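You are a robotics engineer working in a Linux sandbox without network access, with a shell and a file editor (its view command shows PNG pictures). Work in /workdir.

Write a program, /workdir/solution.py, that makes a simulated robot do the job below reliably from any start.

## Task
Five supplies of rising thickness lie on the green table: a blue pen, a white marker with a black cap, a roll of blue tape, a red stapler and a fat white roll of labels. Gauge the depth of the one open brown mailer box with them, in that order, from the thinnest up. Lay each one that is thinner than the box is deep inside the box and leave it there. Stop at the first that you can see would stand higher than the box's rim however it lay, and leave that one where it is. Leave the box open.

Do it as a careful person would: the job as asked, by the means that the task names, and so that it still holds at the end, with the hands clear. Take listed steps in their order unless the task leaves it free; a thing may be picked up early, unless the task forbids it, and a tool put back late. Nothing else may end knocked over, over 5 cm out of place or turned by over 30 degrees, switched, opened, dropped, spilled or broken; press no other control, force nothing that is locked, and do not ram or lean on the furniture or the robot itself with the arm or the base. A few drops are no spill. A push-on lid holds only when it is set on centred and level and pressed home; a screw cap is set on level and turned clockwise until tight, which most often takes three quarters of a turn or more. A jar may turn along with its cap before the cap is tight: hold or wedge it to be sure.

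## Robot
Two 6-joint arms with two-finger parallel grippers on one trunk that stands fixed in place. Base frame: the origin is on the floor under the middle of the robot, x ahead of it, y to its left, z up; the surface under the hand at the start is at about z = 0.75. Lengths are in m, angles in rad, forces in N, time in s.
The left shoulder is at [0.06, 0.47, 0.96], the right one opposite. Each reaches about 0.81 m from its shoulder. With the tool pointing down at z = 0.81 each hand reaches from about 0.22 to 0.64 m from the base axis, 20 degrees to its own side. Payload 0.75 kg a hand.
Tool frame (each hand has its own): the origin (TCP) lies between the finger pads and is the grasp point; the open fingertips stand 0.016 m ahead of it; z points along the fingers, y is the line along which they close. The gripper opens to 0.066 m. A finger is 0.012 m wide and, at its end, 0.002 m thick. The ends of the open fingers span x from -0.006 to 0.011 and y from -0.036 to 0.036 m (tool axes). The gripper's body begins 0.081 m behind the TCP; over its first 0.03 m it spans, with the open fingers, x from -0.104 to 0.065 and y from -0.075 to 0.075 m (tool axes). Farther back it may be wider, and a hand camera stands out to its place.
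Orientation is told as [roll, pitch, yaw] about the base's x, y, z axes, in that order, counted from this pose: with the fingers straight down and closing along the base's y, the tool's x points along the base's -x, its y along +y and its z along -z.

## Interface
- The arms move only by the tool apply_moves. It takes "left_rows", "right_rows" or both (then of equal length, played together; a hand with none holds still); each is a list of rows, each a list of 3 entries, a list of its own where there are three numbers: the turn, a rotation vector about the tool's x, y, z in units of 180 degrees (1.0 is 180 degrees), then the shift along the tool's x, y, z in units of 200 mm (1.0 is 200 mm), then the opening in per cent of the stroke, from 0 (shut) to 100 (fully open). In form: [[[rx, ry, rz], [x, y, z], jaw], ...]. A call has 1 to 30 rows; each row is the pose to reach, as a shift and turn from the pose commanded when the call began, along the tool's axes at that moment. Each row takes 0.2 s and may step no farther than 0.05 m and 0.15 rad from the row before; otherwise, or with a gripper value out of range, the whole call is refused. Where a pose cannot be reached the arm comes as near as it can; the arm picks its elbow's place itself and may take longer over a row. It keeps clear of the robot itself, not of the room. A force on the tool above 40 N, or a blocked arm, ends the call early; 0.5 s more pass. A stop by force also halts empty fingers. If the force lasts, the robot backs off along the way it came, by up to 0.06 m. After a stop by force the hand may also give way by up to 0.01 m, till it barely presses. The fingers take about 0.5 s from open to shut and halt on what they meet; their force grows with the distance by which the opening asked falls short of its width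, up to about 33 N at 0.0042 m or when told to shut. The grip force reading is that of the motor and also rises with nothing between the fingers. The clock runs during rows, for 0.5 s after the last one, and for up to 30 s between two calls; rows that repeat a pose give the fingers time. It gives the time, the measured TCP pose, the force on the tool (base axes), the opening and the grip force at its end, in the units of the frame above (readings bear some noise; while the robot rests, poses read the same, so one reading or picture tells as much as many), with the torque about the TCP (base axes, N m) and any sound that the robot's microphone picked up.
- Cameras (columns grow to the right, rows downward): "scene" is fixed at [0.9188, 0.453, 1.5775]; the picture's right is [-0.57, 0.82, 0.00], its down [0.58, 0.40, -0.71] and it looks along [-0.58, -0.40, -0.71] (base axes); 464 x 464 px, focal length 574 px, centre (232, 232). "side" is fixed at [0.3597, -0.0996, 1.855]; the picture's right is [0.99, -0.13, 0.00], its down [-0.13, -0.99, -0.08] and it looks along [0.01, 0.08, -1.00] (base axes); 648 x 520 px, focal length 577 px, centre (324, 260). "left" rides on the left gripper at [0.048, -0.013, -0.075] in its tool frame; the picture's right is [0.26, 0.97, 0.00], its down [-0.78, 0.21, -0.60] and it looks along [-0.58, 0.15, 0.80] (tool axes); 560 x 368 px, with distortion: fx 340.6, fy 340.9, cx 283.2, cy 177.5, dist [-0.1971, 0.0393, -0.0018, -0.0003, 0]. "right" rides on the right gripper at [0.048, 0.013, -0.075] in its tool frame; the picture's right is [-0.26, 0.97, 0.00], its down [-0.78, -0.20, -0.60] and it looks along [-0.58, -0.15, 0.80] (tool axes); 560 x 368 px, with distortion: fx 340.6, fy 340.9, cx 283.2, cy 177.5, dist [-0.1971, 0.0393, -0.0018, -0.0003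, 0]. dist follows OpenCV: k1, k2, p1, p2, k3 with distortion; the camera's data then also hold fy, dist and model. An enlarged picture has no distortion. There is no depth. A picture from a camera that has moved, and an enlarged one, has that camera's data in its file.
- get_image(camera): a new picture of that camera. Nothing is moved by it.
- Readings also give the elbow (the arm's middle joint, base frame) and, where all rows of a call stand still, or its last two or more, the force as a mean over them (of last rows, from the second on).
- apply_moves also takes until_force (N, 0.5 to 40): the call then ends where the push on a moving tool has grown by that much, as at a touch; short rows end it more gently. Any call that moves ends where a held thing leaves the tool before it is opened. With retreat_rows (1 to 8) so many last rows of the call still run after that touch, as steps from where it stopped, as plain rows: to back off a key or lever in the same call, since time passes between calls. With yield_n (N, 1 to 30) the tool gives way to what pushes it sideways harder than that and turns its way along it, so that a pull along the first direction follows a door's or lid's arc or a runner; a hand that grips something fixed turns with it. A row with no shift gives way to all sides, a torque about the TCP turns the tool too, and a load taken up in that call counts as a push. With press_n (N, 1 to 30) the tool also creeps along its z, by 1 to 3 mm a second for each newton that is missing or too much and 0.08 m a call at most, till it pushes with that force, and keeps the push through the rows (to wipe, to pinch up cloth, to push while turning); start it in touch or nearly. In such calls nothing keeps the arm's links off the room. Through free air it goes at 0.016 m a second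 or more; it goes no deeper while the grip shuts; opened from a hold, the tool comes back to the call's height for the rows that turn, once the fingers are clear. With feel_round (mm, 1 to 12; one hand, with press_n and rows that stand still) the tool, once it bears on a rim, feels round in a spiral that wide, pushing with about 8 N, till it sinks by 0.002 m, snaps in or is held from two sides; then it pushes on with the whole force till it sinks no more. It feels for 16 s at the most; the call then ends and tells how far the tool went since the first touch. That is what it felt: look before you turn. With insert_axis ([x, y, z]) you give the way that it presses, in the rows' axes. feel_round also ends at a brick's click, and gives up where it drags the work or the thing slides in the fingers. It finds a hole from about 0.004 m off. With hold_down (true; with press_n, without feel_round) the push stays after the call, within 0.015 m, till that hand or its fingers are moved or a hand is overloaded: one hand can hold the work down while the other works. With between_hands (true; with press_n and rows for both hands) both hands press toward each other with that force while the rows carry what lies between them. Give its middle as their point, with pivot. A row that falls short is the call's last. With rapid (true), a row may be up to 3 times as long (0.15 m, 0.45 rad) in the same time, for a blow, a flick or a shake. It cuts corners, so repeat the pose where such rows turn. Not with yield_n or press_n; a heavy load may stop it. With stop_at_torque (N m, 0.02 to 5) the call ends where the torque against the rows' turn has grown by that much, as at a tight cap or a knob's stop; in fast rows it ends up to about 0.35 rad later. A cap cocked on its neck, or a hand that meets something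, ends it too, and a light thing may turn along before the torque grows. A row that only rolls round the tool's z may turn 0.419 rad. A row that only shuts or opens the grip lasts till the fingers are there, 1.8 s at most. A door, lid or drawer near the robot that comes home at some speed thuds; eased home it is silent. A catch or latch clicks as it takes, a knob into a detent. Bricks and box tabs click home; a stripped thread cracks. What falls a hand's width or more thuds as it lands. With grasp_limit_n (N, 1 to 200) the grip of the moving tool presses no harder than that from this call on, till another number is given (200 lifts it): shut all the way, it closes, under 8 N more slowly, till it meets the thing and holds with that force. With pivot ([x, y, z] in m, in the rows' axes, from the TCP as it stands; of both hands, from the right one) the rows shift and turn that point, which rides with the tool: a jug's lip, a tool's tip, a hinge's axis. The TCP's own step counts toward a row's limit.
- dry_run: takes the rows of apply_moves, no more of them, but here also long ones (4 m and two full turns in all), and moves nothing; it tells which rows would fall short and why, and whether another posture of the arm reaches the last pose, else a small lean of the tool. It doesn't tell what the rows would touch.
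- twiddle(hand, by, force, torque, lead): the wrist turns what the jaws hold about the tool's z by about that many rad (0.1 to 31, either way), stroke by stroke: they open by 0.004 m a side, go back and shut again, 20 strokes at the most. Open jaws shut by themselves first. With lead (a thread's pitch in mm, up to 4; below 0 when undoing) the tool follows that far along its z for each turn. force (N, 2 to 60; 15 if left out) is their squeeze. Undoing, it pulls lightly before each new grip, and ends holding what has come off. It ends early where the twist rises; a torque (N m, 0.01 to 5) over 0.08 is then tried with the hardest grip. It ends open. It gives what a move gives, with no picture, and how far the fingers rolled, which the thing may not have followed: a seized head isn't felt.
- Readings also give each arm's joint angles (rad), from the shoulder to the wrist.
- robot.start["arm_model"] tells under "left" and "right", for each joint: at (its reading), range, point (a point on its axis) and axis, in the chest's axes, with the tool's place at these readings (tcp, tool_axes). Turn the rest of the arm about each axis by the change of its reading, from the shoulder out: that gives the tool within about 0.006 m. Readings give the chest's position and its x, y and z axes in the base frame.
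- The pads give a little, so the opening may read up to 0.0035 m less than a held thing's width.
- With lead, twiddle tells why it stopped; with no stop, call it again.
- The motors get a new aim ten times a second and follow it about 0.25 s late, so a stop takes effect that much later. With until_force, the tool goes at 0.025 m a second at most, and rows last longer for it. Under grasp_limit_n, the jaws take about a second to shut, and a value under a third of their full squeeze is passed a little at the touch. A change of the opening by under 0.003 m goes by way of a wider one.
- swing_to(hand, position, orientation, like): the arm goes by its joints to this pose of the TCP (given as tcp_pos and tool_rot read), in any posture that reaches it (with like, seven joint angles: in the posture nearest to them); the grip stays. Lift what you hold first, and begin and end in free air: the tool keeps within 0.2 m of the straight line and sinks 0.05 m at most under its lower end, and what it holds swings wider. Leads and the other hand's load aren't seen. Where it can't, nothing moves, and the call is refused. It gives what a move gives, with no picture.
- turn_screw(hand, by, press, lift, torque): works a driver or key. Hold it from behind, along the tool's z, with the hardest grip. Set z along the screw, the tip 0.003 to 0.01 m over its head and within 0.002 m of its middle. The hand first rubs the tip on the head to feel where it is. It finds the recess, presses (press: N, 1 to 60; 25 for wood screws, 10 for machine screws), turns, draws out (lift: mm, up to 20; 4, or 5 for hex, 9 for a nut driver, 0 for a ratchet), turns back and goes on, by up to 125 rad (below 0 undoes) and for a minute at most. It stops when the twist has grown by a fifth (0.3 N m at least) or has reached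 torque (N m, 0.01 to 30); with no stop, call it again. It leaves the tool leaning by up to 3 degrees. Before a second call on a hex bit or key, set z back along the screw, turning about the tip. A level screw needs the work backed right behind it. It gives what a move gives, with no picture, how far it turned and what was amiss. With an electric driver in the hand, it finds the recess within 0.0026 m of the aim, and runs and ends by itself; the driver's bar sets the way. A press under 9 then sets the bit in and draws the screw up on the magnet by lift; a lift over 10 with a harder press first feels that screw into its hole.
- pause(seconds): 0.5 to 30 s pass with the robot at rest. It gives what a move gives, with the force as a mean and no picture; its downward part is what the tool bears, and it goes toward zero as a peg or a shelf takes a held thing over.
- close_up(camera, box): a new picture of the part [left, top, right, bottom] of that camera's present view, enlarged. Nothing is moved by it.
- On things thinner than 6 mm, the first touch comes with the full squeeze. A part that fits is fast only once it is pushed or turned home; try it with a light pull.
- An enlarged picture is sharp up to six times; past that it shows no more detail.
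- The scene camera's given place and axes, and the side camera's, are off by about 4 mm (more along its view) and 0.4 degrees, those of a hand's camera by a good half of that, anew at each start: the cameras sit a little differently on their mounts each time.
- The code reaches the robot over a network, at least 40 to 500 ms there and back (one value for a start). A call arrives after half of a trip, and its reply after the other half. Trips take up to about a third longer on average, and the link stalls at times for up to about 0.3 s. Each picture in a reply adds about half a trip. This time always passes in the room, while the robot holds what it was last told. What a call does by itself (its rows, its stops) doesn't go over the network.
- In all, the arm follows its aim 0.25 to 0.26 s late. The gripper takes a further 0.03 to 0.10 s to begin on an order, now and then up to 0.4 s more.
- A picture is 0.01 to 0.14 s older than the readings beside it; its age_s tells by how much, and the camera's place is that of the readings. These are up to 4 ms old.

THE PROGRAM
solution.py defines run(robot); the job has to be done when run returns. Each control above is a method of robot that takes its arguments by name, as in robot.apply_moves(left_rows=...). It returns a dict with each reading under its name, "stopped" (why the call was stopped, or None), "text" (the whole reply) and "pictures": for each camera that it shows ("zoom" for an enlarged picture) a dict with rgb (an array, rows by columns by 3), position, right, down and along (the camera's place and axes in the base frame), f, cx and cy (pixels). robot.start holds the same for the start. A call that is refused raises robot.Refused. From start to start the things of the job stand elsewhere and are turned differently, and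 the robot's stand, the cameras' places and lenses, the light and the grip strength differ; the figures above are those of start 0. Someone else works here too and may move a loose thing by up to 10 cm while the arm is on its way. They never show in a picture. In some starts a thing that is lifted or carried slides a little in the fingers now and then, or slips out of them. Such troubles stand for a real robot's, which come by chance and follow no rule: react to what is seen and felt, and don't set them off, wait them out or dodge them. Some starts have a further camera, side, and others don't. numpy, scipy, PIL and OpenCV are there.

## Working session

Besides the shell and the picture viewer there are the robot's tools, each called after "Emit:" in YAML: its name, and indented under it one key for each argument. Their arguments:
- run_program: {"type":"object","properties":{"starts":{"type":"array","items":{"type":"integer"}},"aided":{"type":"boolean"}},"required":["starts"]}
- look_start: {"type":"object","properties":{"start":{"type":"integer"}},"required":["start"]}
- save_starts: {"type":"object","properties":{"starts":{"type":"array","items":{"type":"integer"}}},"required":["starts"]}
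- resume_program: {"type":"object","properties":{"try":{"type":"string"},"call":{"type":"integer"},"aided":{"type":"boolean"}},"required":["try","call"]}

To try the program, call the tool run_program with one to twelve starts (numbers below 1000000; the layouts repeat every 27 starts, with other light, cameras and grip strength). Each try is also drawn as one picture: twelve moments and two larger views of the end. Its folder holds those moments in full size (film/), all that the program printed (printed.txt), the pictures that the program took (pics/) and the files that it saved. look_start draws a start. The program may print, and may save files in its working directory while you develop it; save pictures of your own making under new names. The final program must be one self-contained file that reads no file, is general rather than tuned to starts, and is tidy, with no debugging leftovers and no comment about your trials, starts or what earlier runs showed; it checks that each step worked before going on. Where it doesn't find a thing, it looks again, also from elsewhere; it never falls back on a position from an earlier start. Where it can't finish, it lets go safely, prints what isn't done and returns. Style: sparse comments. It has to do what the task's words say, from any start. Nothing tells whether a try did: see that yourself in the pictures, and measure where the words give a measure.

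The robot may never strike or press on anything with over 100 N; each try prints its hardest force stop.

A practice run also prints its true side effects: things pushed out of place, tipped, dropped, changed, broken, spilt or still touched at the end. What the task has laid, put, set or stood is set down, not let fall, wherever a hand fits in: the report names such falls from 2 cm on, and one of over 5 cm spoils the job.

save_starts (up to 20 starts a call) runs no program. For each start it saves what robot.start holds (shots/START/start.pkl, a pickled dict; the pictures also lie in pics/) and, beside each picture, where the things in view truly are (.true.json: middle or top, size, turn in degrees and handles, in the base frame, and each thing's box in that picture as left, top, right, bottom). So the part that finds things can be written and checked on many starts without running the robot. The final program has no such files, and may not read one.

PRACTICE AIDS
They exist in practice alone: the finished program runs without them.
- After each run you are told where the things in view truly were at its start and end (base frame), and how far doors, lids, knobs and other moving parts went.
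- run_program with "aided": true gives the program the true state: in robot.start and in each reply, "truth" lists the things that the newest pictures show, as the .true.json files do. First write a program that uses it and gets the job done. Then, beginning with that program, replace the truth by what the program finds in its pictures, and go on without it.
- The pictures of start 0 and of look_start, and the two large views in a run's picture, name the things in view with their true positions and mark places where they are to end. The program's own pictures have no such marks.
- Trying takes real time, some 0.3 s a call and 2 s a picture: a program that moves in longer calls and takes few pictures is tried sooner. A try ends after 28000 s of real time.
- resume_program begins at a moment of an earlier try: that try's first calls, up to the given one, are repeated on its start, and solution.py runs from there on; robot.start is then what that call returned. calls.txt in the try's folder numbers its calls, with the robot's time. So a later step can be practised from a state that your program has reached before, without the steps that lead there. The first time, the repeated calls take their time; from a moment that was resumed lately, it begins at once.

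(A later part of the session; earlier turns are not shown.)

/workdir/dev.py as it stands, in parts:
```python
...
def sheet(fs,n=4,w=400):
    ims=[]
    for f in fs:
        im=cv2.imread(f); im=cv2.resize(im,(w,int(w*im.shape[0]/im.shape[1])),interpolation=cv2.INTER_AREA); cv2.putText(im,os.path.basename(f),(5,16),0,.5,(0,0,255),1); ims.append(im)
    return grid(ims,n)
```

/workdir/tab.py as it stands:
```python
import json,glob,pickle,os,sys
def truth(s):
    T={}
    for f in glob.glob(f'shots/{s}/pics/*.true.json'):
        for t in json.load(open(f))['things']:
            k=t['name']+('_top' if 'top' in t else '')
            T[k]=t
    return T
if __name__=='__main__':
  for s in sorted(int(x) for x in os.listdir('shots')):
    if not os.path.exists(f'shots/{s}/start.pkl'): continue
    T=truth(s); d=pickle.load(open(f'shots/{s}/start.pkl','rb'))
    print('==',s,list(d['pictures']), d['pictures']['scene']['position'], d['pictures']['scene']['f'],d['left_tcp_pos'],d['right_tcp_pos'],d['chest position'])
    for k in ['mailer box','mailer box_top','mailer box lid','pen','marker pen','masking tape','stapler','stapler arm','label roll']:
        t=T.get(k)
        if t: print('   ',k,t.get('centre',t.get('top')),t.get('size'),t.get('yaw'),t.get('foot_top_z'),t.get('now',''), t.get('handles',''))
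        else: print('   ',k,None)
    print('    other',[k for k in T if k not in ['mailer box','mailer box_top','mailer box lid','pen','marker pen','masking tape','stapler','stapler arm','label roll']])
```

```bash
cd /workdir && cat src/d_see.py; cat lib.py; cat show.sh
```

```text
# ---------------------------------------------------------------- pictures

BLUE, RED, WHITE, BLACK, GREEN, CARD = range(6)


def ramp(x, low, high):
    return np.clip((x - low) / (high - low), 0, 1)


def white_balance(rgb):
    pixels, gain = rgb[::3, ::3].reshape(-1, 3) + 1.0, np.ones(3)
    for limit in (0.3, 0.15):
        even = pixels * gain
        grey = (np.ptp(even, axis=1) < limit * even.max(1)) & (pixels.max(1) < 245) & (pixels.min(1) > 25)
        if grey.mean() > 0.02:
            gain = np.median(pixels[grey, 1:2] / pixels[grey], 0)
    return np.clip(gain, 0.87, 1.17)


def colours(rgb, gain):
    """How much each pixel is of each colour class, from 0 to 1."""
    r, g, b = np.moveaxis(cv2.GaussianBlur(rgb * gain.astype(np.float32), (0, 0), 0.6), -1, 0)
    top = np.maximum.reduce([r, g, b])
    warm, yellow = (r - g) / (top + 8), (np.minimum(r, g) - b) / (top + 8)
    brown = np.maximum(ramp(warm, 0.04, 0.09), ramp(rgb[..., 0].astype(np.float32), 235, 250))
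    green = (1 - brown) * ramp(yellow, 0.1, 0.24)
    card = brown * ramp(warm, 0.45, 0.35) * ramp(yellow, 0.07, 0.14)
    ground = green + card
    usual = np.average(top, weights=ground + 1e-4)
    light = (cv2.blur(top * ground, (61, 61)) + 0.15 * usual) / (cv2.blur(ground, (61, 61)) + 0.15)
    grey = ramp((top - np.minimum.reduce([r, g, b])) / (top + 30), 0.3, 0.16)
    return np.float32([ramp((b - r) / (top + 8), 0.08, 0.3) * ramp((b - g) / (top + 8), 0, 0.15),
                       ramp(warm, 0.14, 0.3) * ramp(yellow, 0.12, 0.06),
                       grey * ramp(top / np.minimum(light, 140), 0.9, 1.4),
                       ramp(yellow, 0.3, 0.14) * ramp(abs(r - b) / (top + 30), 0.34, 0.18)
                       * ramp(top / light, 1.0, 0.7),
                       green, card])


class View:
    """A picture without distortion, its colours, and the part of it that the arms leave in sight."""

    def __init__(self, camera, picture, reading, gain):
        self.camera, self.rgb, self.f = camera, picture["rgb"], picture["f"]
        self.eye = np.array(picture["position"], float)
        self.axes = np.array([picture[k] for k in ("right", "down", "along")], float).T
        self.centre = np.array([picture["cx"], picture["cy"]]) - 0.5
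        self.clear = np.ones(self.rgb.shape[:2], np.float32)
        if "dist" in picture:
            lens = np.array([[self.f, 0, self.centre[0]], [0, picture["fy"], self.centre[1]], [0, 0, 1]])
            wide = lens.copy()
            wide[0, 0] = wide[1, 1] = self.f = 0.92 * self.f
            self.rgb, self.clear = (cv2.undistort(image, lens, np.array(picture["dist"]), None, wide)
                                    for image in (self.rgb, self.clear))
        for hand in SIDE:
            self.hide_arm(hand, reading)
        self.colour, self.maps = colours(self.rgb, gain), {}
        gleam = np.ones([int(np.clip(0.005 * self.f / (self.eye[2] - TABLE), 3, 15)) | 1] * 2)
        self.colour[BLACK] = cv2.morphologyEx(self.colour[BLACK], cv2.MORPH_CLOSE, gleam)

    def hide_arm(self, hand, reading):
        tool = tool_spheres(hand, reading[hand + "_gripper_width"])
        centres, radii = arm_spheres(hand, joints_of(reading, hand)[None], tool)
        if hand == self.camera:
            centres, radii = placed(tool[:FINGERS], pose_of(reading, hand))[None], tool[:FINGERS, 3] - 0.005
        for centre, radius in zip(centres[0], radii + 0.005):
            depth = (centre - self.eye) @ self.axes[:, 2]
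            if depth > radius + 0.005:
                cv2.circle(self.clear, self.project(centre).round().astype(int).tolist(),
                           int(self.f * radius / depth), 0, -1)

    def project(self, P):
        Q = (P - self.eye) @ self.axes
        return np.where(Q[..., 2:] > 0.01, Q[..., :2] / np.maximum(Q[..., 2:], 0.01) * self.f + self.centre, -99)

    @staticmethod
    def read(image, pixels):
        rows = pixels.reshape(-1, *pixels.shape[-2:]).astype(np.float32)
        values = [cv2.remap(image, rows[k:k + 30000], None, cv2.INTER_LINEAR) for k in range(0, len(rows), 30000)]
        return np.concatenate(values).reshape(pixels.shape[:-1] + image.shape[2:])

    def edges(self, colour, blur):
        """Strength and doubled direction of the edges in and around a colour."""
        if (colour, blur) not in self.maps:
            logs = cv2.GaussianBlur(np.log(self.rgb.astype(np.float32) + 20), (0, 0), 0.7)
            z = (((cv2.Sobel(logs, -1, 1, 0) + 1j * cv2.Sobel(logs, -1, 0, 1)) / 8) ** 2).mean(-1)
            faint = 0.045 if colour == CARD else 0.02
            z *= cv2.dilate(self.colour[colour], np.ones((5, 5))) * self.clear / (abs(z) + faint ** 2)
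            self.maps[colour, blur] = cv2.GaussianBlur(np.float32(np.dstack([z.real, z.imag])), (0, 0), blur)
        return self.maps[colour, blur]

    def support(self, edges, P, ahead):
        """How well an edge runs from each point toward the point ahead of it."""
        pixels = self.project(P)
        u, v = np.moveaxis(self.project(ahead) - pixels, -1, 0)
        found = self.read(edges, pixels)
        return (found[..., 0] * (v * v - u * u) - found[..., 1] * 2 * u * v) / (u * u + v * v + 0.05)


def climb(score, X, spread, rounds, rng, shrink=0.8):
    """Refines each row of X toward a peak of the score."""
    for k in range(rounds):
        Y = X[:, None] + rng.normal(size=(len(X), 32, X.shape[1])) * spread * shrink ** k
        Y[:, 0] = X
        best = np.argsort(-score(Y.reshape(-1, X.shape[1])).reshape(len(X), -1), 1)[:, :4]
        X = np.array([0.4, 0.3, 0.2, 0.1]) @ np.take_along_axis(Y, best[..., None], 1)
    return X, score(X)


def distinct(X, score, apart, count):
    """The best rows of x, y, yaw that differ from each other."""
    picks = []
    while len(picks) < count and np.isfinite(score.max()):
        picks.append(X[score.argmax()])
        alike = (norm(X[:, :2] - picks[-1][:2]) < apart) & (abs(wrap(X[:, 2] - picks[-1][2])) < 0.4)
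        score = np.where(alike, -np.inf, score)
    return np.array(picks)


# ---------------------------------------------------------------- finding the things

# A contour sample: centre, tangent, outward direction, half sizes and rounding of its section, colour, weight.
def rod(start, end, radius, colour, count, heights, half=(0, 0, 0), outer=(1, 1)):
    def at(x):
        return x, 0, np.interp(x, np.linspace(start, end, len(heights)), heights)

    rows = [(*at(x), 1, 0, 0, 0, s, 0, *half, radius, colour, 1)
            for x in np.linspace(start, end, 2 * count + 1)[1::2] for s in (-1, 1)]
    tall = radius + half[2]
    return rows + [(*np.add(at(x), (0, 0, tall * (1 - free))), 0, 1, 0, s, 0, 0, 0, 0, 0.7 * tall * free, 0, colour, 2)
                   for x, s, free in zip((start, end), (-1, 1), outer)]


def ring(radius, low, high, colour, count, outward=1):
    return [(radius * c, radius * s, (low + high) / 2, -s, c, 0, outward * c, outward * s, 0,
             0, 0, (high - low) / 2, 0, colour, 1)
            for c, s in ((math.cos(a), math.sin(a)) for a in np.arange(count) * 2 * math.pi / count)]


CONTOUR = {name: np.array(rows) for name, rows in {
    "pen": rod(-0.062, 0.02, 0.0048, BLUE, 8, [0.005], outer=(1, 0))
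    + rod(0.02, 0.054, 0.005, BLACK, 2, [0.005], outer=(0, 1)),
    "marker": rod(-0.058, 0.021, 0.0083, WHITE, 6, [0.009], outer=(0, 0))
    + rod(0.021, 0.0675, 0.009, BLACK, 4, [0.009], outer=(0, 1))
    + rod(-0.0675, -0.058, 0.0083, BLACK, 1, [0.009], outer=(1, 0)),
    "tape": ring(0.056, 0, 0.025, BLUE, 18) + ring(0.041, 0.025, 0.025, BLUE, 12, -1),
    "stapler": rod(-0.071, 0.069, 0.007, RED, 9, [0.046, 0.047, 0.044, 0.039, 0.033], (0, 0.009, 0.003))
    + [(x, 0, 0.004, -1, 0, 0, 0, 0, -1, 0, 0.018, 0.003, 0, BLACK, 1) for x in (-0.06, -0.04, 0, 0.04, 0.06)],
    "labels": ring(0.045, 0, 0.106, WHITE, 20) + ring(0.044, 0.106, 0.106, WHITE, 18)
    + [(0, 0, z, 0, 0, 1, s, s, 0, 0, 0, 0, 0.045, WHITE, 1) for z in (0.025, 0.055, 0.085) for s in (-1, 1)]}.items()}
# A point of one colour by which a thing is first noticed, and how wide the thing is there.
ANCHOR = {"pen": (BLUE, (-0.02, 0, 0.005), 0.01), "marker": (BLACK, (0.044, 0, 0.009), 0.018),
          "tape": (BLUE, (0.048, 0, 0.025), 0.016), "stapler": (RED, (0, 0, 0.044), 0.03),
          "labels": (WHITE, (0, 0, 0.09), 0.03)}
GROUND = np.stack(np.meshgrid(np.arange(0.15, 0.9, 0.004), np.arange(-0.66, 0.66, 0.004), indexing="ij"), -1)


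def contour(name, eye, X):
    """Points of the thing's outline and their outward directions, for rows of x, y, yaw, z."""
    model = CONTOUR[name]
    R, p = turn(2, X[:, 2]), X[:, [0, 1, 3]]
    rays = model[:, :3] - (eye - p)[:, None] @ R
    out = np.cross(model[:, 3:6], rays)
    out *= (np.sign((out * model[:, 6:9]).sum(-1)) / (norm(out) + 1e-9))[..., None]
    points = model[:, :3] + np.sign(out) * model[:, 9:12] + out * model[:, 12:13]
    R = np.swapaxes(R, 1, 2)
    return points @ R + p[:, None], out @ R


def match(name, view, X, reaches, box=None):
    """Evidence for the thing at each pose: 1 for all of its outline, 0 for none in sight, less for a clash."""
    model = CONTOUR[name]
    points, out = contour(name, view.eye, X)
    total = 0
    for reach in reaches:
        inner, outer = view.project(points - reach * out), view.project(points + reach * out)
        fit = np.zeros(points.shape[:2])
        for colour in np.unique(model[:, 13]).astype(int):
            mine = model[:, 13] == colour
            fit[:, mine] = view.read(view.colour[colour], inner[:, mine])
            if name == "labels":
                edges = view.edges(WHITE, round(0.3 * reach * view.f / (view.eye[2] - TABLE), 1))
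                on, within = (view.support(edges, P, P + 0.005 * model[:, 3:6])
                              for P in (points, points - (reach + 0.005) * out))
                fit *= ramp(on - np.maximum(within, 0), 0, 0.5)
            else:
                fit[:, mine] *= 1 - view.read(view.colour[colour], outer[:, mine])
        if name not in BORE:
            sides = np.flatnonzero(model[:, 3] == 1).reshape(-1, 2)
            fit[:, sides] = 0.35 * fit[:, sides] + 0.65 * fit[:, sides].min(-1, keepdims=True)
        total = total + fit / len(reaches)
    seen = view.read(view.clear, inner) * view.read(view.clear, outer)
    if box:
        seen = seen * ~box.hides(points, view.eye)
    return (seen * (total - 0.3)) @ model[:, 14] / model[:, 14].sum() / 0.7


def sight(name, view, rng, box, near=None, within=0.0):
    """Likely poses of a thing in one picture, as rows of x, y, yaw, z, and the evidence for each."""
    colour, anchor, width = ANCHOR[name]
    step = max(int(width / 0.012), 1)
    cells = GROUND[::step, ::step]
    P = np.dstack([cells, np.full(cells.shape[:2], TABLE + anchor[2])])
    pixels = view.project(P)
    tint = view.read(view.colour[colour] * view.clear, pixels)
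    size = int(3.5 * width / 0.004 / step) | 1
    stands_out = cv2.blur(tint, (2, 2)) * 0.3 + tint * 0.7 - cv2.blur(tint, (size, size))
    if name == "labels":
        stands_out = tint
    stands_out[(P[..., 0] > 0.72) & (box.inset(P) < 0)] = 0
    if near is not None:
        stands_out[norm(cells - near[:2]) > within + 0.075] = 0
    order = np.argsort(-stands_out, None)[:9000 if name == "labels" else 500]
    spots = P.reshape(-1, 3)[order[stands_out.flat[order] > 0.15]]
    if not len(spots):
        return np.zeros((0, 4)), np.zeros(0)
    yaws = np.arange(0, 2 * math.pi, {"labels": 9, "tape": 0.25}.get(name, 0.15))
    feet = (spots[:, None] - turn(2, yaws) @ np.array(anchor)).reshape(-1, 3)
    X = np.c_[feet[:, :2], np.tile(yaws, len(spots)) * (name not in BORE), feet[:, 2]]
    wide = min(0.4 * width, 0.008)
    score = np.concatenate([match(name, view, X[k:k + 4000], [wide]) for k in range(0, len(X), 4000)])
    X = distinct(X, score, 0.015, 8)
    fine = max(0.0015, 1.3 * norm(spots[0] - view.eye) / view.f)
    reaches = [min(fine, wide), wide]
    spread = np.array([0.004, 0.004, 0.07 * (name not in BORE), 0.003 * (view.camera in SIDE)])
    X, _ = climb(lambda Y: match(name, view, Y, reaches) - ((Y[:, 3] - TABLE) / 0.05) ** 2, X, spread, 10, rng)
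    score = match(name, view, X, reaches, box)
    order = np.argsort(-score)
    return X[order], score[order]


# ---------------------------------------------------------------- finding the box

def along_lines(lines):
    """Points every few centimetres on the lines, and the lines' directions there."""
    rows = []
    for a, b in np.array(lines):
        count = round(norm(b - a) / 0.04)
        rows += [(a + t * (b - a), (b - a) / norm(b - a)) for t in (np.arange(count) + 0.5) / count]
    return np.array(rows)


BODY_EDGES = along_lines(
    [((s * x, -y, z), (s * x, y, z)) for s in (-1, 1)
     for x, y, z in ((0.176, 0.15, RIM), (0.162, 0.14, RIM), (0.162, 0.14, FLOOR), (0.176, 0.15, TABLE))]
    + [((-0.162, y, z), (0.162, y, z)) for y, z in ((-0.146, RIM), (-0.1405, RIM), (-0.1405, FLOOR), (-0.146, TABLE),
                                                    (0.1405, FLOOR), (0.151, TABLE), (0.143, RIM))])
LID_EDGES = along_lines(
    [((-0.18, 0.38, 0), (0.18, 0.38, 0))]
    + [line for s in (-1, 1) for line in (((s * 0.17, 0, 0), (s * 0.17, 0.3, 0)),
                                          ((s * 0.168, 0.03, 0.066), (s * 0.168, 0.26, 0.066)),
                                          ((s * 0.18, 0.305, 0), (s * 0.18, 0.375, 0)))])
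BODY_FACES = np.array([(x, y, z) for x in (-0.145, 0, 0.145) for y in (-0.125, 0, 0.125) for z in (FLOOR, RIM)])
LID_FACES = np.array([(x, y, 0) for x in (-0.15, -0.05, 0.05, 0.15) for y in (0.08, 0.17, 0.26, 0.36)])


def box_points(X, body, lid):
    """Model points in the base frame, for rows of x, y, yaw, lid angle and extra height of the rim."""
    rise = X[:, 4, None, None] * UP
    points = np.concatenate([body + rise * (body[:, 2:] > RIM - 0.01),
                             lid @ np.swapaxes(lid_axes(X[:, 3]), 1, 2) + HINGE + rise], 1)
    return points @ turn(2, -X[:, 2]) + X[:, None, [0, 1, 1]] * (1, 1, 0)


def box_match(view, edges, X, use=slice(None)):
    """Edge support, summed over the chosen model points, and how much of the box's faces is not cardboard."""
    support = view.support(edges, *(box_points(X, *(e[:, 0] + t * e[:, 1] for e in (BODY_EDGES, LID_EDGES)))[:, use]
                                    for t in (0, 0.005)))
    other = view.read((1 - view.colour[CARD]) * view.clear, view.project(box_points(X, BODY_FACES, LID_FACES)))
    return support.sum(1) / 100 - 0.6 * other.mean(1)


def box_in_sight(view, x):
    return ~Box(*x[:4]).hides(box_points(x[None, :5], BODY_EDGES[:, 0], LID_EDGES[:, 0])[0], view.eye)


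def fit_box(view, X, rng):
    """Refines guesses of the box in one picture; returns them with their scores."""
    rough, sharp = view.edges(CARD, 2.5), view.edges(CARD, 0.6)
    fitted = []
    for x in X:
        for edges, spread in ((rough, (0.008, 0.008, 0.04, 0, 0)), (sharp, (0.003, 0.003, 0.012, 0.012, 0))):
            use = box_in_sight(view, x)
            (x,), (score,) = climb(lambda Y: box_match(view, edges, Y, use), x[None], np.array(spread), 10, rng)
        fitted.append((*x, score))
    return np.array(fitted)


def guess_box(views, rng):
    def scorer(blur, gain, use):
        edges = [view.edges(CARD, blur) * gain for view in views]
        return lambda X: sum(box_match(view, e, X, use) for view, e in zip(views, edges))

    grid = np.meshgrid(np.arange(0.4, 0.85, 0.016), np.arange(-0.3, 0.3, 0.016), np.arange(64) * math.pi / 32,
                       [OPEN_LID], [0])
    X = np.stack(grid, -1).reshape(-1, 5)
    X = distinct(X, np.concatenate(list(map(scorer(3.5, 3, slice(0, None, 3)), np.array_split(X, 30)))), 0.025, 80)
    X, score = climb(scorer(1.5, 1, slice(None)), X, np.array([0.01, 0.01, 0.05, 0, 0]), 8, rng)
    return distinct(X, score, 0.012, 12)


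def locate_box(views, rng, known=None):
    """The box's place, lid angle and depth as all pictures together show them, and the score of that."""
    fixed = [view for view in views if view.camera not in SIDE]
    X = guess_box(fixed, rng) if known is None else np.array([[*known.state, 0], [*known.state[:3], 3.05, 0]])
    for jitter in (0.008, 0):
        fits = np.array([fit_box(view, X, rng) for view in views])
        scores = fits[..., 5] - (norm(fits[..., :2] - np.median(fits[:len(fixed), :, :2], 0)) / 0.1) ** 2
        best = np.average(scores, 0, [1 if view in fixed else 0.5 for view in views]).argmax()
        fits = fits[:len(fixed), best]
        weights = np.maximum(fits[:, 5], 0.01) ** 2 * [1 if view.camera == "side" else 0.6 for view in fixed]
        x = np.average(fits[:, :5], 0, weights)
        X = np.vstack([fits[:, :5], x + rng.normal(size=(7, 5)) * jitter * (1, 1, 2, 1, 0)])
        views = fixed
    depths = [climb(lambda Y: box_match(view, view.edges(CARD, 0.6), Y, box_in_sight(view, fit)) - (Y[:, 4] / 0.03) ** 2,
                    fit[None, :5], np.array([0.001, 0.001, 0.003, 0.003, 0.003]), 10, rng)[0][0, 4]
              for view, fit in zip(fixed, fits)]
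    return Box(*x[:4]), RIM - FLOOR + np.average(depths, 0, weights), fits[:, 5].max()
from dev import *
import time
exec(''.join(open(f'/workdir/src/{n}.py').read() for n in ('a_kin','b_world','c_plan','d_see')))
np.set_printoptions(precision=3,suppress=True,linewidth=200)
NAMES={'pen':'pen','marker':'marker pen','tape':'masking tape','stapler':'stapler','labels':'label roll'}
def views(s):
    d=start(s); return {c:View(c,p,d,white_balance(p['rgb'])) for c,p in d['pictures'].items()}
def truebox(s):
    T=truth(s);t=T['mailer box_top']; return Box(*t['top'][:2],math.radians(t['yaw']),math.radians(T.get('mailer box lid',{'now':112.2})['now']))
def drawfit(name,v,x,size=330,label='',cls=True):
    P,out=contour(name,v.eye,x[None]); uv=v.project(P[0]); c=(uv.min(0)+uv.max(0))/2; h=max(np.ptp(uv,axis=0).max()*.7,25); k=size/2/h
    M=np.array([[k,0,size/2-k*c[0]],[0,k,size/2-k*c[1]]]); w=lambda im:cv2.warpAffine(im,M,(size,size),flags=cv2.INTER_LINEAR)
    pal=np.array([(255,60,0),(0,0,255),(255,255,255),(200,0,200),(0,110,0),(0,90,130)],float)
    a=w((v.rgb[:,:,::-1]*(.6+.4*v.clear[...,None])).astype(np.uint8)); b=w(np.einsum('khw,kc->hwc',v.colour,pal).clip(0,255).astype(np.uint8))
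    for im in(a,b):
        for p in uv: cv2.circle(im,tuple(((p-c)*k+size/2).round().astype(int).tolist()),2,(0,255,255),-1)
    cv2.putText(a,label,(4,14),0,.5,(255,255,0),1)
    return [a,b] if cls else [a]

_truth=truth; _pool={}
def truth(s):
    if not _pool:
        for k in starts(): _pool.setdefault(k%27,{}).update(_truth(k))
    return {**_pool[s%27],**_truth(s)}
def drawbox(v,x,k=2,c=(255,0,0),im=None):
    if im is None: im=cv2.resize(v.rgb[:,:,::-1],None,fx=k,fy=k,interpolation=cv2.INTER_CUBIC)
    x=np.r_[x,0][:5]; P=box_points(x[None],BODY_EDGES[:,0],LID_EDGES[:,0])[0]; P=P[~Box(*x[:4]).hides(P,v.eye)]
    for p in v.project(P): cv2.circle(im,tuple(((p+.5)*k).round().astype(int).tolist()),2,c,-1)
    return im
grep -v -E "^(left_|right_|chest|t:|stops|.*joints allow)" $1/printed.txt | cut -c1-190
```

```bash
cd /workdir && ls runs; ls runs/008_start3; ls runs/008_start3/pics | head -80; cat dev.py; cat runs/007_start0/calls.txt | head -30; sh show.sh runs/007_start0 | head -150
```

```text
003_start0
004_start13
005_start12
005_start13
005_start15
007_start0
007_start12
008_start17
008_start3
008_start9
calls.txt
film
film.png
log.pkl
pics
printed.txt
solution.py
000_left.json
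000_left.png
000_right.json
000_right.png
000_scene.json
000_scene.png
000_side.json
000_side.png
007_side.json
007_side.png
010_left.json
010_left.png
011_side.json
011_side.png
021_left.json
021_left.png
024_left.json
024_left.png
036_left.json
036_left.png
037_side.json
037_side.png
041_left.json
041_left.png
042_side.json
042_side.png
048_right.json
048_right.png
049_side.json
049_side.png
058_right.json
058_right.png
060_right.json
060_right.png
070_right.json
070_right.png
071_side.json
071_side.png
075_right.json
075_right.png
076_side.json
076_side.png
077_side.json
077_side.png
081_right.json
081_right.png
082_side.json
082_side.png
097_right.json
097_right.png
099_right.json
099_right.png
116_right.json
116_right.png
117_side.json
117_side.png
120_right.json
120_right.png
121_side.json
121_side.png
122_side.json
122_side.png
128_left.json
128_left.png
129_side.json
129_side.png
139_left.json
139_left.png
142_left.json
142_left.png
152_left.json
152_left.png
153_side.json
153_side.png
156_left.json
156_left.png
157_side.json
157_side.png
158_side.json
158_side.png
import json,glob,pickle,os,sys,cv2,numpy as np
from tab import truth
def start(s): return pickle.load(open(f'shots/{s}/start.pkl','rb'))
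def starts(): return [s for s in sorted(int(x) for x in os.listdir('shots')) if os.path.exists(f'shots/{s}/start.pkl')]
def loadpic(f):
    d=json.load(open(f.replace('.png','.json')))
    d={k:(np.array(v) if isinstance(v,list) else v) for k,v in d.items()}
    d['rgb']=cv2.imread(f)[:,:,::-1].copy(); return d
def proj(p,P):
    P=np.asarray(P,float)-p['position']
    x,y,z=P@p['right'],P@p['down'],P@p['along']
    x=x/z;y=y/z
    if 'dist' in p:
        k1,k2,p1,p2,k3=p['dist']; r=x*x+y*y; g=1+k1*r+k2*r*r+k3*r**3
        x,y=x*g+2*p1*x*y+p2*(r+2*x*x), y*g+p1*(r+2*y*y)+2*p2*x*y
    return np.stack([p['cx']+p['f']*x,p['cy']+p.get('fy',p['f'])*y],-1)
def canvas(p,k=2): return cv2.resize(p['rgb'][:,:,::-1],None,fx=k,fy=k,interpolation=cv2.INTER_CUBIC)
def poly(im,p,P,k=2,c=(0,0,255),closed=True):
    cv2.polylines(im,[np.round((proj(p,P)*k-0.5)*16).astype(np.int32)],closed,c,1,cv2.LINE_AA,4)
def Rz(a): c,s=np.cos(a),np.sin(a); return np.array([[c,-s,0],[s,c,0],[0,0,1]])
def grid(ims,n):
    h=max(i.shape[0] for i in ims); w=max(i.shape[1] for i in ims)
    M=np.zeros((h*((len(ims)+n-1)//n),w*n,3),np.uint8)
    for i,im in enumerate(ims): M[i//n*h:i//n*h+im.shape[0],i%n*w:i%n*w+im.shape[1]]=im
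    return M
def scatter(x,y,c,title,w=520,h=380):
    im=np.full((h,w,3),255,np.uint8); x0,x1,y0,y1=x.min(),x.max()+1e-9,y.min(),y.max()+1e-9
    X=lambda v:int(45+(v-x0)/(x1-x0)*(w-60)); Y=lambda v:int(h-25-(v-y0)/(y1-y0)*(h-50))
    for v in np.linspace(x0,x1,6): cv2.line(im,(X(v),20),(X(v),h-25),(220,)*3); cv2.putText(im,f'{v:.2f}',(X(v)-15,h-8),0,.4,(0,0,0))
    for v in np.linspace(y0,y1,7): cv2.line(im,(45,Y(v)),(w-15,Y(v)),(220,)*3); cv2.putText(im,f'{v:.2f}',(2,Y(v)+4),0,.4,(0,0,0))
    for a,b,k in zip(x,y,c): cv2.circle(im,(X(a),Y(b)),2,(int(127-127*k),int(160*(1-abs(k))),int(127+127*k)),-1)
    cv2.putText(im,title,(60,14),0,.5,(0,0,0)); return im
def sheet(fs,n=4,w=400):
    ims=[]
    for f in fs:
        im=cv2.imread(f); im=cv2.resize(im,(w,int(w*im.shape[0]/im.shape[1])),interpolation=cv2.INTER_AREA); cv2.putText(im,os.path.basename(f),(5,16),0,.5,(0,0,255),1); ims.append(im)
    return grid(ims,n)
1 0.9 s swing_to
2 5.9 s apply_moves
3 6.9 s swing_to
4 10.6 s apply_moves
5 10.8 s get_image
6 28.7 s apply_moves
7 29.1 s get_image
8 29.5 s get_image
9 31.0 s apply_moves
10 32.0 s apply_moves
11 33.0 s apply_moves
12 34.0 s apply_moves
13 35.0 s apply_moves
14 36.1 s apply_moves
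15 37.1 s apply_moves
16 38.1 s apply_moves
17 39.7 s apply_moves
18 40.0 s get_image
19 41.9 s apply_moves
20 42.2 s get_image
21 46.6 s apply_moves
22 47.8 s apply_moves
23 48.9 s apply_moves
24 49.9 s apply_moves
25 50.9 s apply_moves
26 51.9 s apply_moves
27 52.9 s apply_moves
28 53.9 s apply_moves
29 54.1 s get_image
30 54.6 s get_image
go left min room 0.009 len 537
go right min room 0.088 len 579
     truth pen [0.272, 0.148, 0.755] -168.0 0 [0.75, 0.76] None
     truth mailer box [0.64, -0.015, 0.753] 6.0 None None None
     truth marker pen [0.267, -0.092, 0.759] -151.0 0 [0.75, 0.768] None
     truth masking tape [0.37, 0.331, 0.762] 164.0 0 [0.75, 0.775] None
     truth stapler [0.278, -0.338, 0.766] -23.0 0 [0.75, 0.782] None
     truth stapler arm [0.279, -0.339, 0.791] None None None -0.0
     truth label roll [0.243, -0.45, 0.803] -90.0 0 [0.75, 0.856] None
== pen [-0.236  0.68  -0.665  0.    -0.024 -0.245  0.    -0.099 -0.083  2.06   0.197 -0.129 -0.004]
relay [ 0.78   0.     0.585  0.    -0.    -0.014  0.    -0.034  0.078  1.621  0.     0.     0.   ] 0.00010603271870855966
go left min room 0.04 len 495
hover err [ 0.8 -2.2  2.6]
     truth pen [0.272, 0.148, 0.755] -168.0 0 [0.75, 0.76] None
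     truth mailer box [0.64, -0.015, 0.753] 6.0 None None None
     truth marker pen [0.267, -0.092, 0.759] -151.0 0 [0.75, 0.768] None
     truth masking tape [0.37, 0.331, 0.762] 164.0 0 [0.75, 0.775] None
     truth stapler [0.278, -0.338, 0.766] -23.0 0 [0.75, 0.782] None
     truth stapler arm [0.279, -0.339, 0.791] None None None -0.0
     truth label roll [0.243, -0.45, 0.803] -90.0 0 [0.75, 0.856] None
     truth mailer box lid [0.617, 0.191, 0.97] None None None 112.2
   lower 0.0081 err [ 0.7 -0.4  0.3] [1.4, -1.3, 5.5]
   lower 0.0053 err [ 0.7 -0.3  0.6] [2.3, -2.3, 6.1]
   lower 0.0024 err [ 0.5  0.4 -0.6] [-0.1, 0.5, 6.0]
   lower -0.0004 err [0.3 0.1 0.7] [0.0, 1.4, 10.6]
   lower -0.0033 err [ 0.5 -0.2  3.4] [0.5, 1.0, 17.4]
   lower -0.0061 err [ 0.6 -0.4  6.1] [-1.9, 4.1, 23.3]
touched True width 0.0088 33.2
lifted 0.0088 [-0.6 -0.1 -2.1]
planned rest [0.326 0.079 0.75 ] 93 fall 0.0 clear [0.005]
go left min room 0.029 len 294
over 0.0088 [-0.5 -1.3  0.2]
   lower 0.0081 err [-0.5 -0.1 -0.4] [0.9, -2.3, 5.9]
   lower 0.0053 err [-0.2 -0.3 -0.2] [2.2, -3.7, 4.8]
   lower 0.0024 err [-0.2 -0.1 -0.3] [1.7, -3.0, 6.1]
   lower -0.0004 err [ 0.  -0.1  1.4] [-1.1, 0.5, 7.5]
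   lower -0.0033 err [-0.2 -0.2  3.5] [-2.2, 3.3, 13.5]
touched True 0.0088
     truth pen [0.33, 0.089, 0.755] 91.0 3 [0.75, 0.76] None
     truth mailer box [0.64, -0.015, 0.753] 6.0 None None None
     truth marker pen [0.267, -0.092, 0.759] -151.0 0 [0.75, 0.768] None
     truth masking tape [0.37, 0.331, 0.762] 164.0 0 [0.75, 0.775] None
     truth stapler [0.278, -0.338, 0.766] -23.0 0 [0.75, 0.782] None
     truth stapler arm [0.279, -0.339, 0.791] None None None -0.0
     truth label roll [0.243, -0.45, 0.803] -90.0 0 [0.75, 0.856] None
     truth mailer box lid [0.617, 0.191, 0.97] None None None 112.2
     truth pen [0.33, 0.089, 0.755] 91.0 0 [0.75, 0.76] None
     truth mailer box [0.64, -0.015, 0.753] 6.0 None None None
     truth marker pen [0.267, -0.092, 0.759] -151.0 0 [0.75, 0.768] None
     truth masking tape [0.37, 0.331, 0.762] 164.0 0 [0.75, 0.775] None
     truth stapler [0.278, -0.338, 0.766] -23.0 0 [0.75, 0.782] None
     truth stapler arm [0.279, -0.339, 0.791] None None None -0.0
     truth mailer box lid [0.617, 0.191, 0.97] None None None 112.2
     truth label roll [0.243, -0.45, 0.803] -90.0 0 [0.75, 0.856] None
== pen [-0.236  0.68  -0.665  0.    -0.024 -0.245  0.    -0.099 -0.083  2.06   0.197 -0.129 -0.004]
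relay [ 0.804  0.     0.844  0.     0.007  0.617  0.    -0.028 -0.123  1.935  0.     0.     0.   ] 0.16891311123581904
go left min room 0.027 len 435
hover err [-0.4  0.8 -5.3]
     truth pen [0.33, 0.089, 0.755] 91.0 0 [0.75, 0.76] None
     truth mailer box [0.64, -0.015, 0.753] 6.0 None None None
     truth marker pen [0.267, -0.092, 0.759] -151.0 0 [0.75, 0.768] None
     truth masking tape [0.37, 0.331, 0.762] 164.0 0 [0.75, 0.775] None
     truth stapler [0.278, -0.338, 0.766] -23.0 0 [0.75, 0.782] None
     truth stapler arm [0.279, -0.339, 0.791] None None None -0.0
     truth mailer box lid [0.617, 0.191, 0.97] None None None 112.2
     truth label roll [0.243, -0.45, 0.803] -90.0 0 [0.75, 0.856] None
   lower 0.0081 err [ 0.4 -1.6  0.2] [-8.2, 8.7, 7.8]
   lower 0.0053 err [ 0.3 -1.6  0.5] [-8.8, 8.3, 7.6]
   lower 0.0024 err [ 0.4 -2.1  0.9] [-7.6, 8.3, 7.7]
   lower -0.0004 err [ 0.5 -2.6  2. ] [-6.5, 6.3, 7.3]
   lower -0.0033 err [ 0.7 -2.7  2.8] [-6.4, 8.2, 10.6]
   lower -0.0061 err [ 1.4 -3.4  5.4] [-8.5, 10.8, 12.9]
touched True width 0.0087 33.0
lifted 0.0087 [-1.3 -0.6 -2.8]
planned rest [ 0.348 -0.165  0.75 ] 111 fall 0.0 clear [0.00386743]
go left min room 0.039 len 648
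over 0.0087 [-1.8  1.5 -3.1]
   lower 0.0081 err [-1.5 -2.7  3. ] [-12.4, 24.8, 8.5]
   lower 0.0053 err [-1.1 -3.1  4.7] [-10.5, 20.3, 7.6]
   lower 0.0024 err [-1.1 -2.5  3.7] [-11.7, 22.7, 8.5]
   lower -0.0004 err [-0.8 -3.4  6.1] [-9.8, 19.1, 8.7]
touched True 0.0087
     truth pen [0.349, -0.157, 0.755] 109.0 0 [0.75, 0.76] None
     truth mailer box [0.64, -0.015, 0.753] 6.0 None None None
     truth marker pen [0.267, -0.092, 0.759] -151.0 0 [0.75, 0.768] None
     truth masking tape [0.37, 0.331, 0.762] 164.0 0 [0.75, 0.775] None
     truth stapler [0.278, -0.338, 0.766] -23.0 0 [0.75, 0.782] None
     truth stapler arm [0.279, -0.339, 0.791] None None None -0.0
     truth label roll [0.243, -0.45, 0.803] -90.0 0 [0.75, 0.856] None
     truth pen [0.349, -0.157, 0.755] 109.0 0 [0.75, 0.76] None
     truth mailer box [0.64, -0.015, 0.753] 6.0 None None None
     truth marker pen [0.267, -0.092, 0.759] -151.0 0 [0.75, 0.768] None
     truth masking tape [0.37, 0.331, 0.762] 164.0 0 [0.75, 0.775] None
     truth stapler [0.278, -0.338, 0.766] -23.0 0 [0.75, 0.782] None
     truth stapler arm [0.279, -0.339, 0.791] None None None -0.0
     truth label roll [0.243, -0.45, 0.803] -90.0 0 [0.75, 0.856] None
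== pen [-0.236  0.68  -0.665  0.    -0.03  -0.246  0.    -0.099 -0.082  2.053  0.202 -0.136 -0.019]
relay [-0.615  0.     0.119  0.    -0.045 -0.515  0.     0.019 -0.419 -1.266  0.     0.     0.   ] 3.350096032354446
go left min room 0.021 len 819
go right min room 0.042 len 711
hover err [2.4 1.5 1. ]
     truth pen [0.349, -0.157, 0.755] 109.0 0 [0.75, 0.76] None
     truth mailer box [0.64, -0.015, 0.753] 6.0 None None None
     truth marker pen [0.267, -0.092, 0.759] -151.0 0 [0.75, 0.768] None
     truth masking tape [0.37, 0.331, 0.762] 164.0 0 [0.75, 0.775] None
     truth stapler [0.278, -0.338, 0.766] -23.0 0 [0.75, 0.782] None
     truth stapler arm [0.279, -0.339, 0.791] None None None -0.0
     truth label roll [0.243, -0.45, 0.803] -90.0 0 [0.75, 0.856] None
   lower 0.0081 err [2.7 1.3 1.2] [1.4, 0.6, 5.1]
   lower 0.0053 err [1.9 1.  0.8] [-1.8, -0.5, 5.9]
   lower 0.0024 err [ 1.5  0.3 -0.2] [-5.2, -3.4, 5.5]
   lower -0.0004 err [1.6 0.5 1.1] [-5.3, -2.8, 8.0]
   lower -0.0033 err [2.  0.6 3.9] [-8.8, -6.3, 13.2]
   lower -0.0061 err [2.5 0.3 6.6] [-6.4, -8.1, 20.1]
STOP t: 125.9
stopped in row 1 (right hand): the force on the tool passed its limit at 40 N (the readings are from after the stop); the commanded pose is now the measured one
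TROUBLE the right arm was stopped: stopped in row 1 (right hand): the force on the tool passed its limit at 40 N (the readings are from after the stop); the commanded pose is now the measure
go right min room 0.007 len 750
     truth pen [0.345, -0.157, 0.756] 110.0 54 [0.748, 0.764] None
     truth mailer box [0.64, -0.015, 0.753] 6.0 None None None
     truth marker pen [0.267, -0.092, 0.759] -151.0 0 [0.75, 0.768] None
     truth masking tape [0.37, 0.331, 0.762] 164.0 0 [0.75, 0.775] None
     truth stapler [0.278, -0.338, 0.766] -23.0 0 [0.75, 0.782] None
     truth stapler arm [0.279, -0.339, 0.791] None None None -0.0
     truth label roll [0.243, -0.45, 0.803] -90.0 0 [0.75, 0.856] None
== pen [-0.066 -0.291 -0.258  0.     0.031  0.234  0.    -0.098 -0.084 -1.113 -0.2    0.137 -0.008]
go right min room 0.039 len 582
hover err [ 0.7  1.6 -0.2]
     truth pen [0.345, -0.157, 0.756] 110.0 54 [0.748, 0.764] None
     truth mailer box [0.64, -0.015, 0.753] 6.0 None None None
     truth marker pen [0.267, -0.092, 0.759] -151.0 0 [0.75, 0.768] None
     truth masking tape [0.37, 0.331, 0.762] 164.0 0 [0.75, 0.775] None
     truth stapler [0.278, -0.338, 0.766] -23.0 0 [0.75, 0.782] None
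     truth stapler arm [0.279, -0.339, 0.791] None None None -0.0
     truth label roll [0.243, -0.45, 0.803] -90.0 0 [0.75, 0.856] None
   lower 0.0081 err [-0.1 -1.  -0.5] [-0.9, 0.3, 5.1]
   lower 0.0053 err [-0.3 -1.  -1.3] [0.6, -0.3, 5.1]
   lower 0.0024 err [-0.4 -1.  -0.7] [0.5, 0.9, 5.7]
   lower -0.0004 err [-0.2 -1.   1.7] [-1.0, -0.2, 11.1]
   lower -0.0033 err [ 0.  -1.   4.5] [-2.9, -2.3, 16.8]
STOP t: 155.9
stopped in row 1 (right hand): the force on the tool passed its limit at 40 N (the readings are from after the stop); the commanded pose is now the measured one
TROUBLE the right arm was stopped: stopped in row 1 (right hand): the force on the tool passed its limit at 40 N (the readings are from after the stop); the commanded pose is now the measure
go right min room 0.005 len 615
     truth pen [0.341, -0.159, 0.756] 112.0 72 [0.749, 0.763] None
     truth mailer box [0.64, -0.015, 0.753] 6.0 None None None
     truth marker pen [0.267, -0.092, 0.759] -151.0 0 [0.75, 0.768] None
     truth masking tape [0.37, 0.331, 0.762] 164.0 0 [0.75, 0.775] None
     truth stapler [0.278, -0.338, 0.766] -23.0 0 [0.75, 0.782] None
     truth stapler arm [0.279, -0.339, 0.791] None None None -0.0
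```

View /workdir/start0/pics/000_side.png

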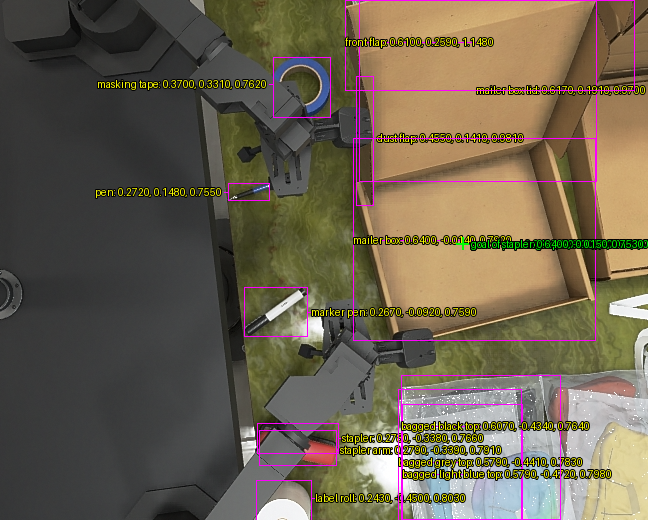

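View /workdir/start0/pics/000_scene.png

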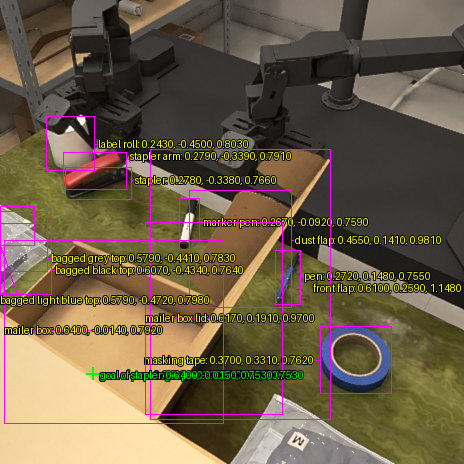

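```bash
cd /workdir && python -c "
from dev import *
fs=[f for f in sorted(glob.glob('runs/007_start12/pics/*.png')) if ('left' in f or 'right' in f)]
print(len(fs))
cv2.imwrite('v/h12.png',sheet(fs[2:22],4,400))
"; cat runs/007_start12/pics/$(ls runs/007_start12/pics | grep -E 'left.json|right.json' | sed -n 3p)
```

```text
13
{"position": [0.2332, 0.0821, 0.8514], "right": [-0.5425, 0.8344, 0.0978], "down": [0.484, 0.2154, 0.8481], "along": [0.6866, 0.5074, -0.5207], "f": 340.6, "cx": 283.2, "cy": 177.5, "fy": 340.9, "dist": [-0.1971, 0.0393, -0.0018, -0.0003, 0], "model": "radial", "age_s": 0.047}
```

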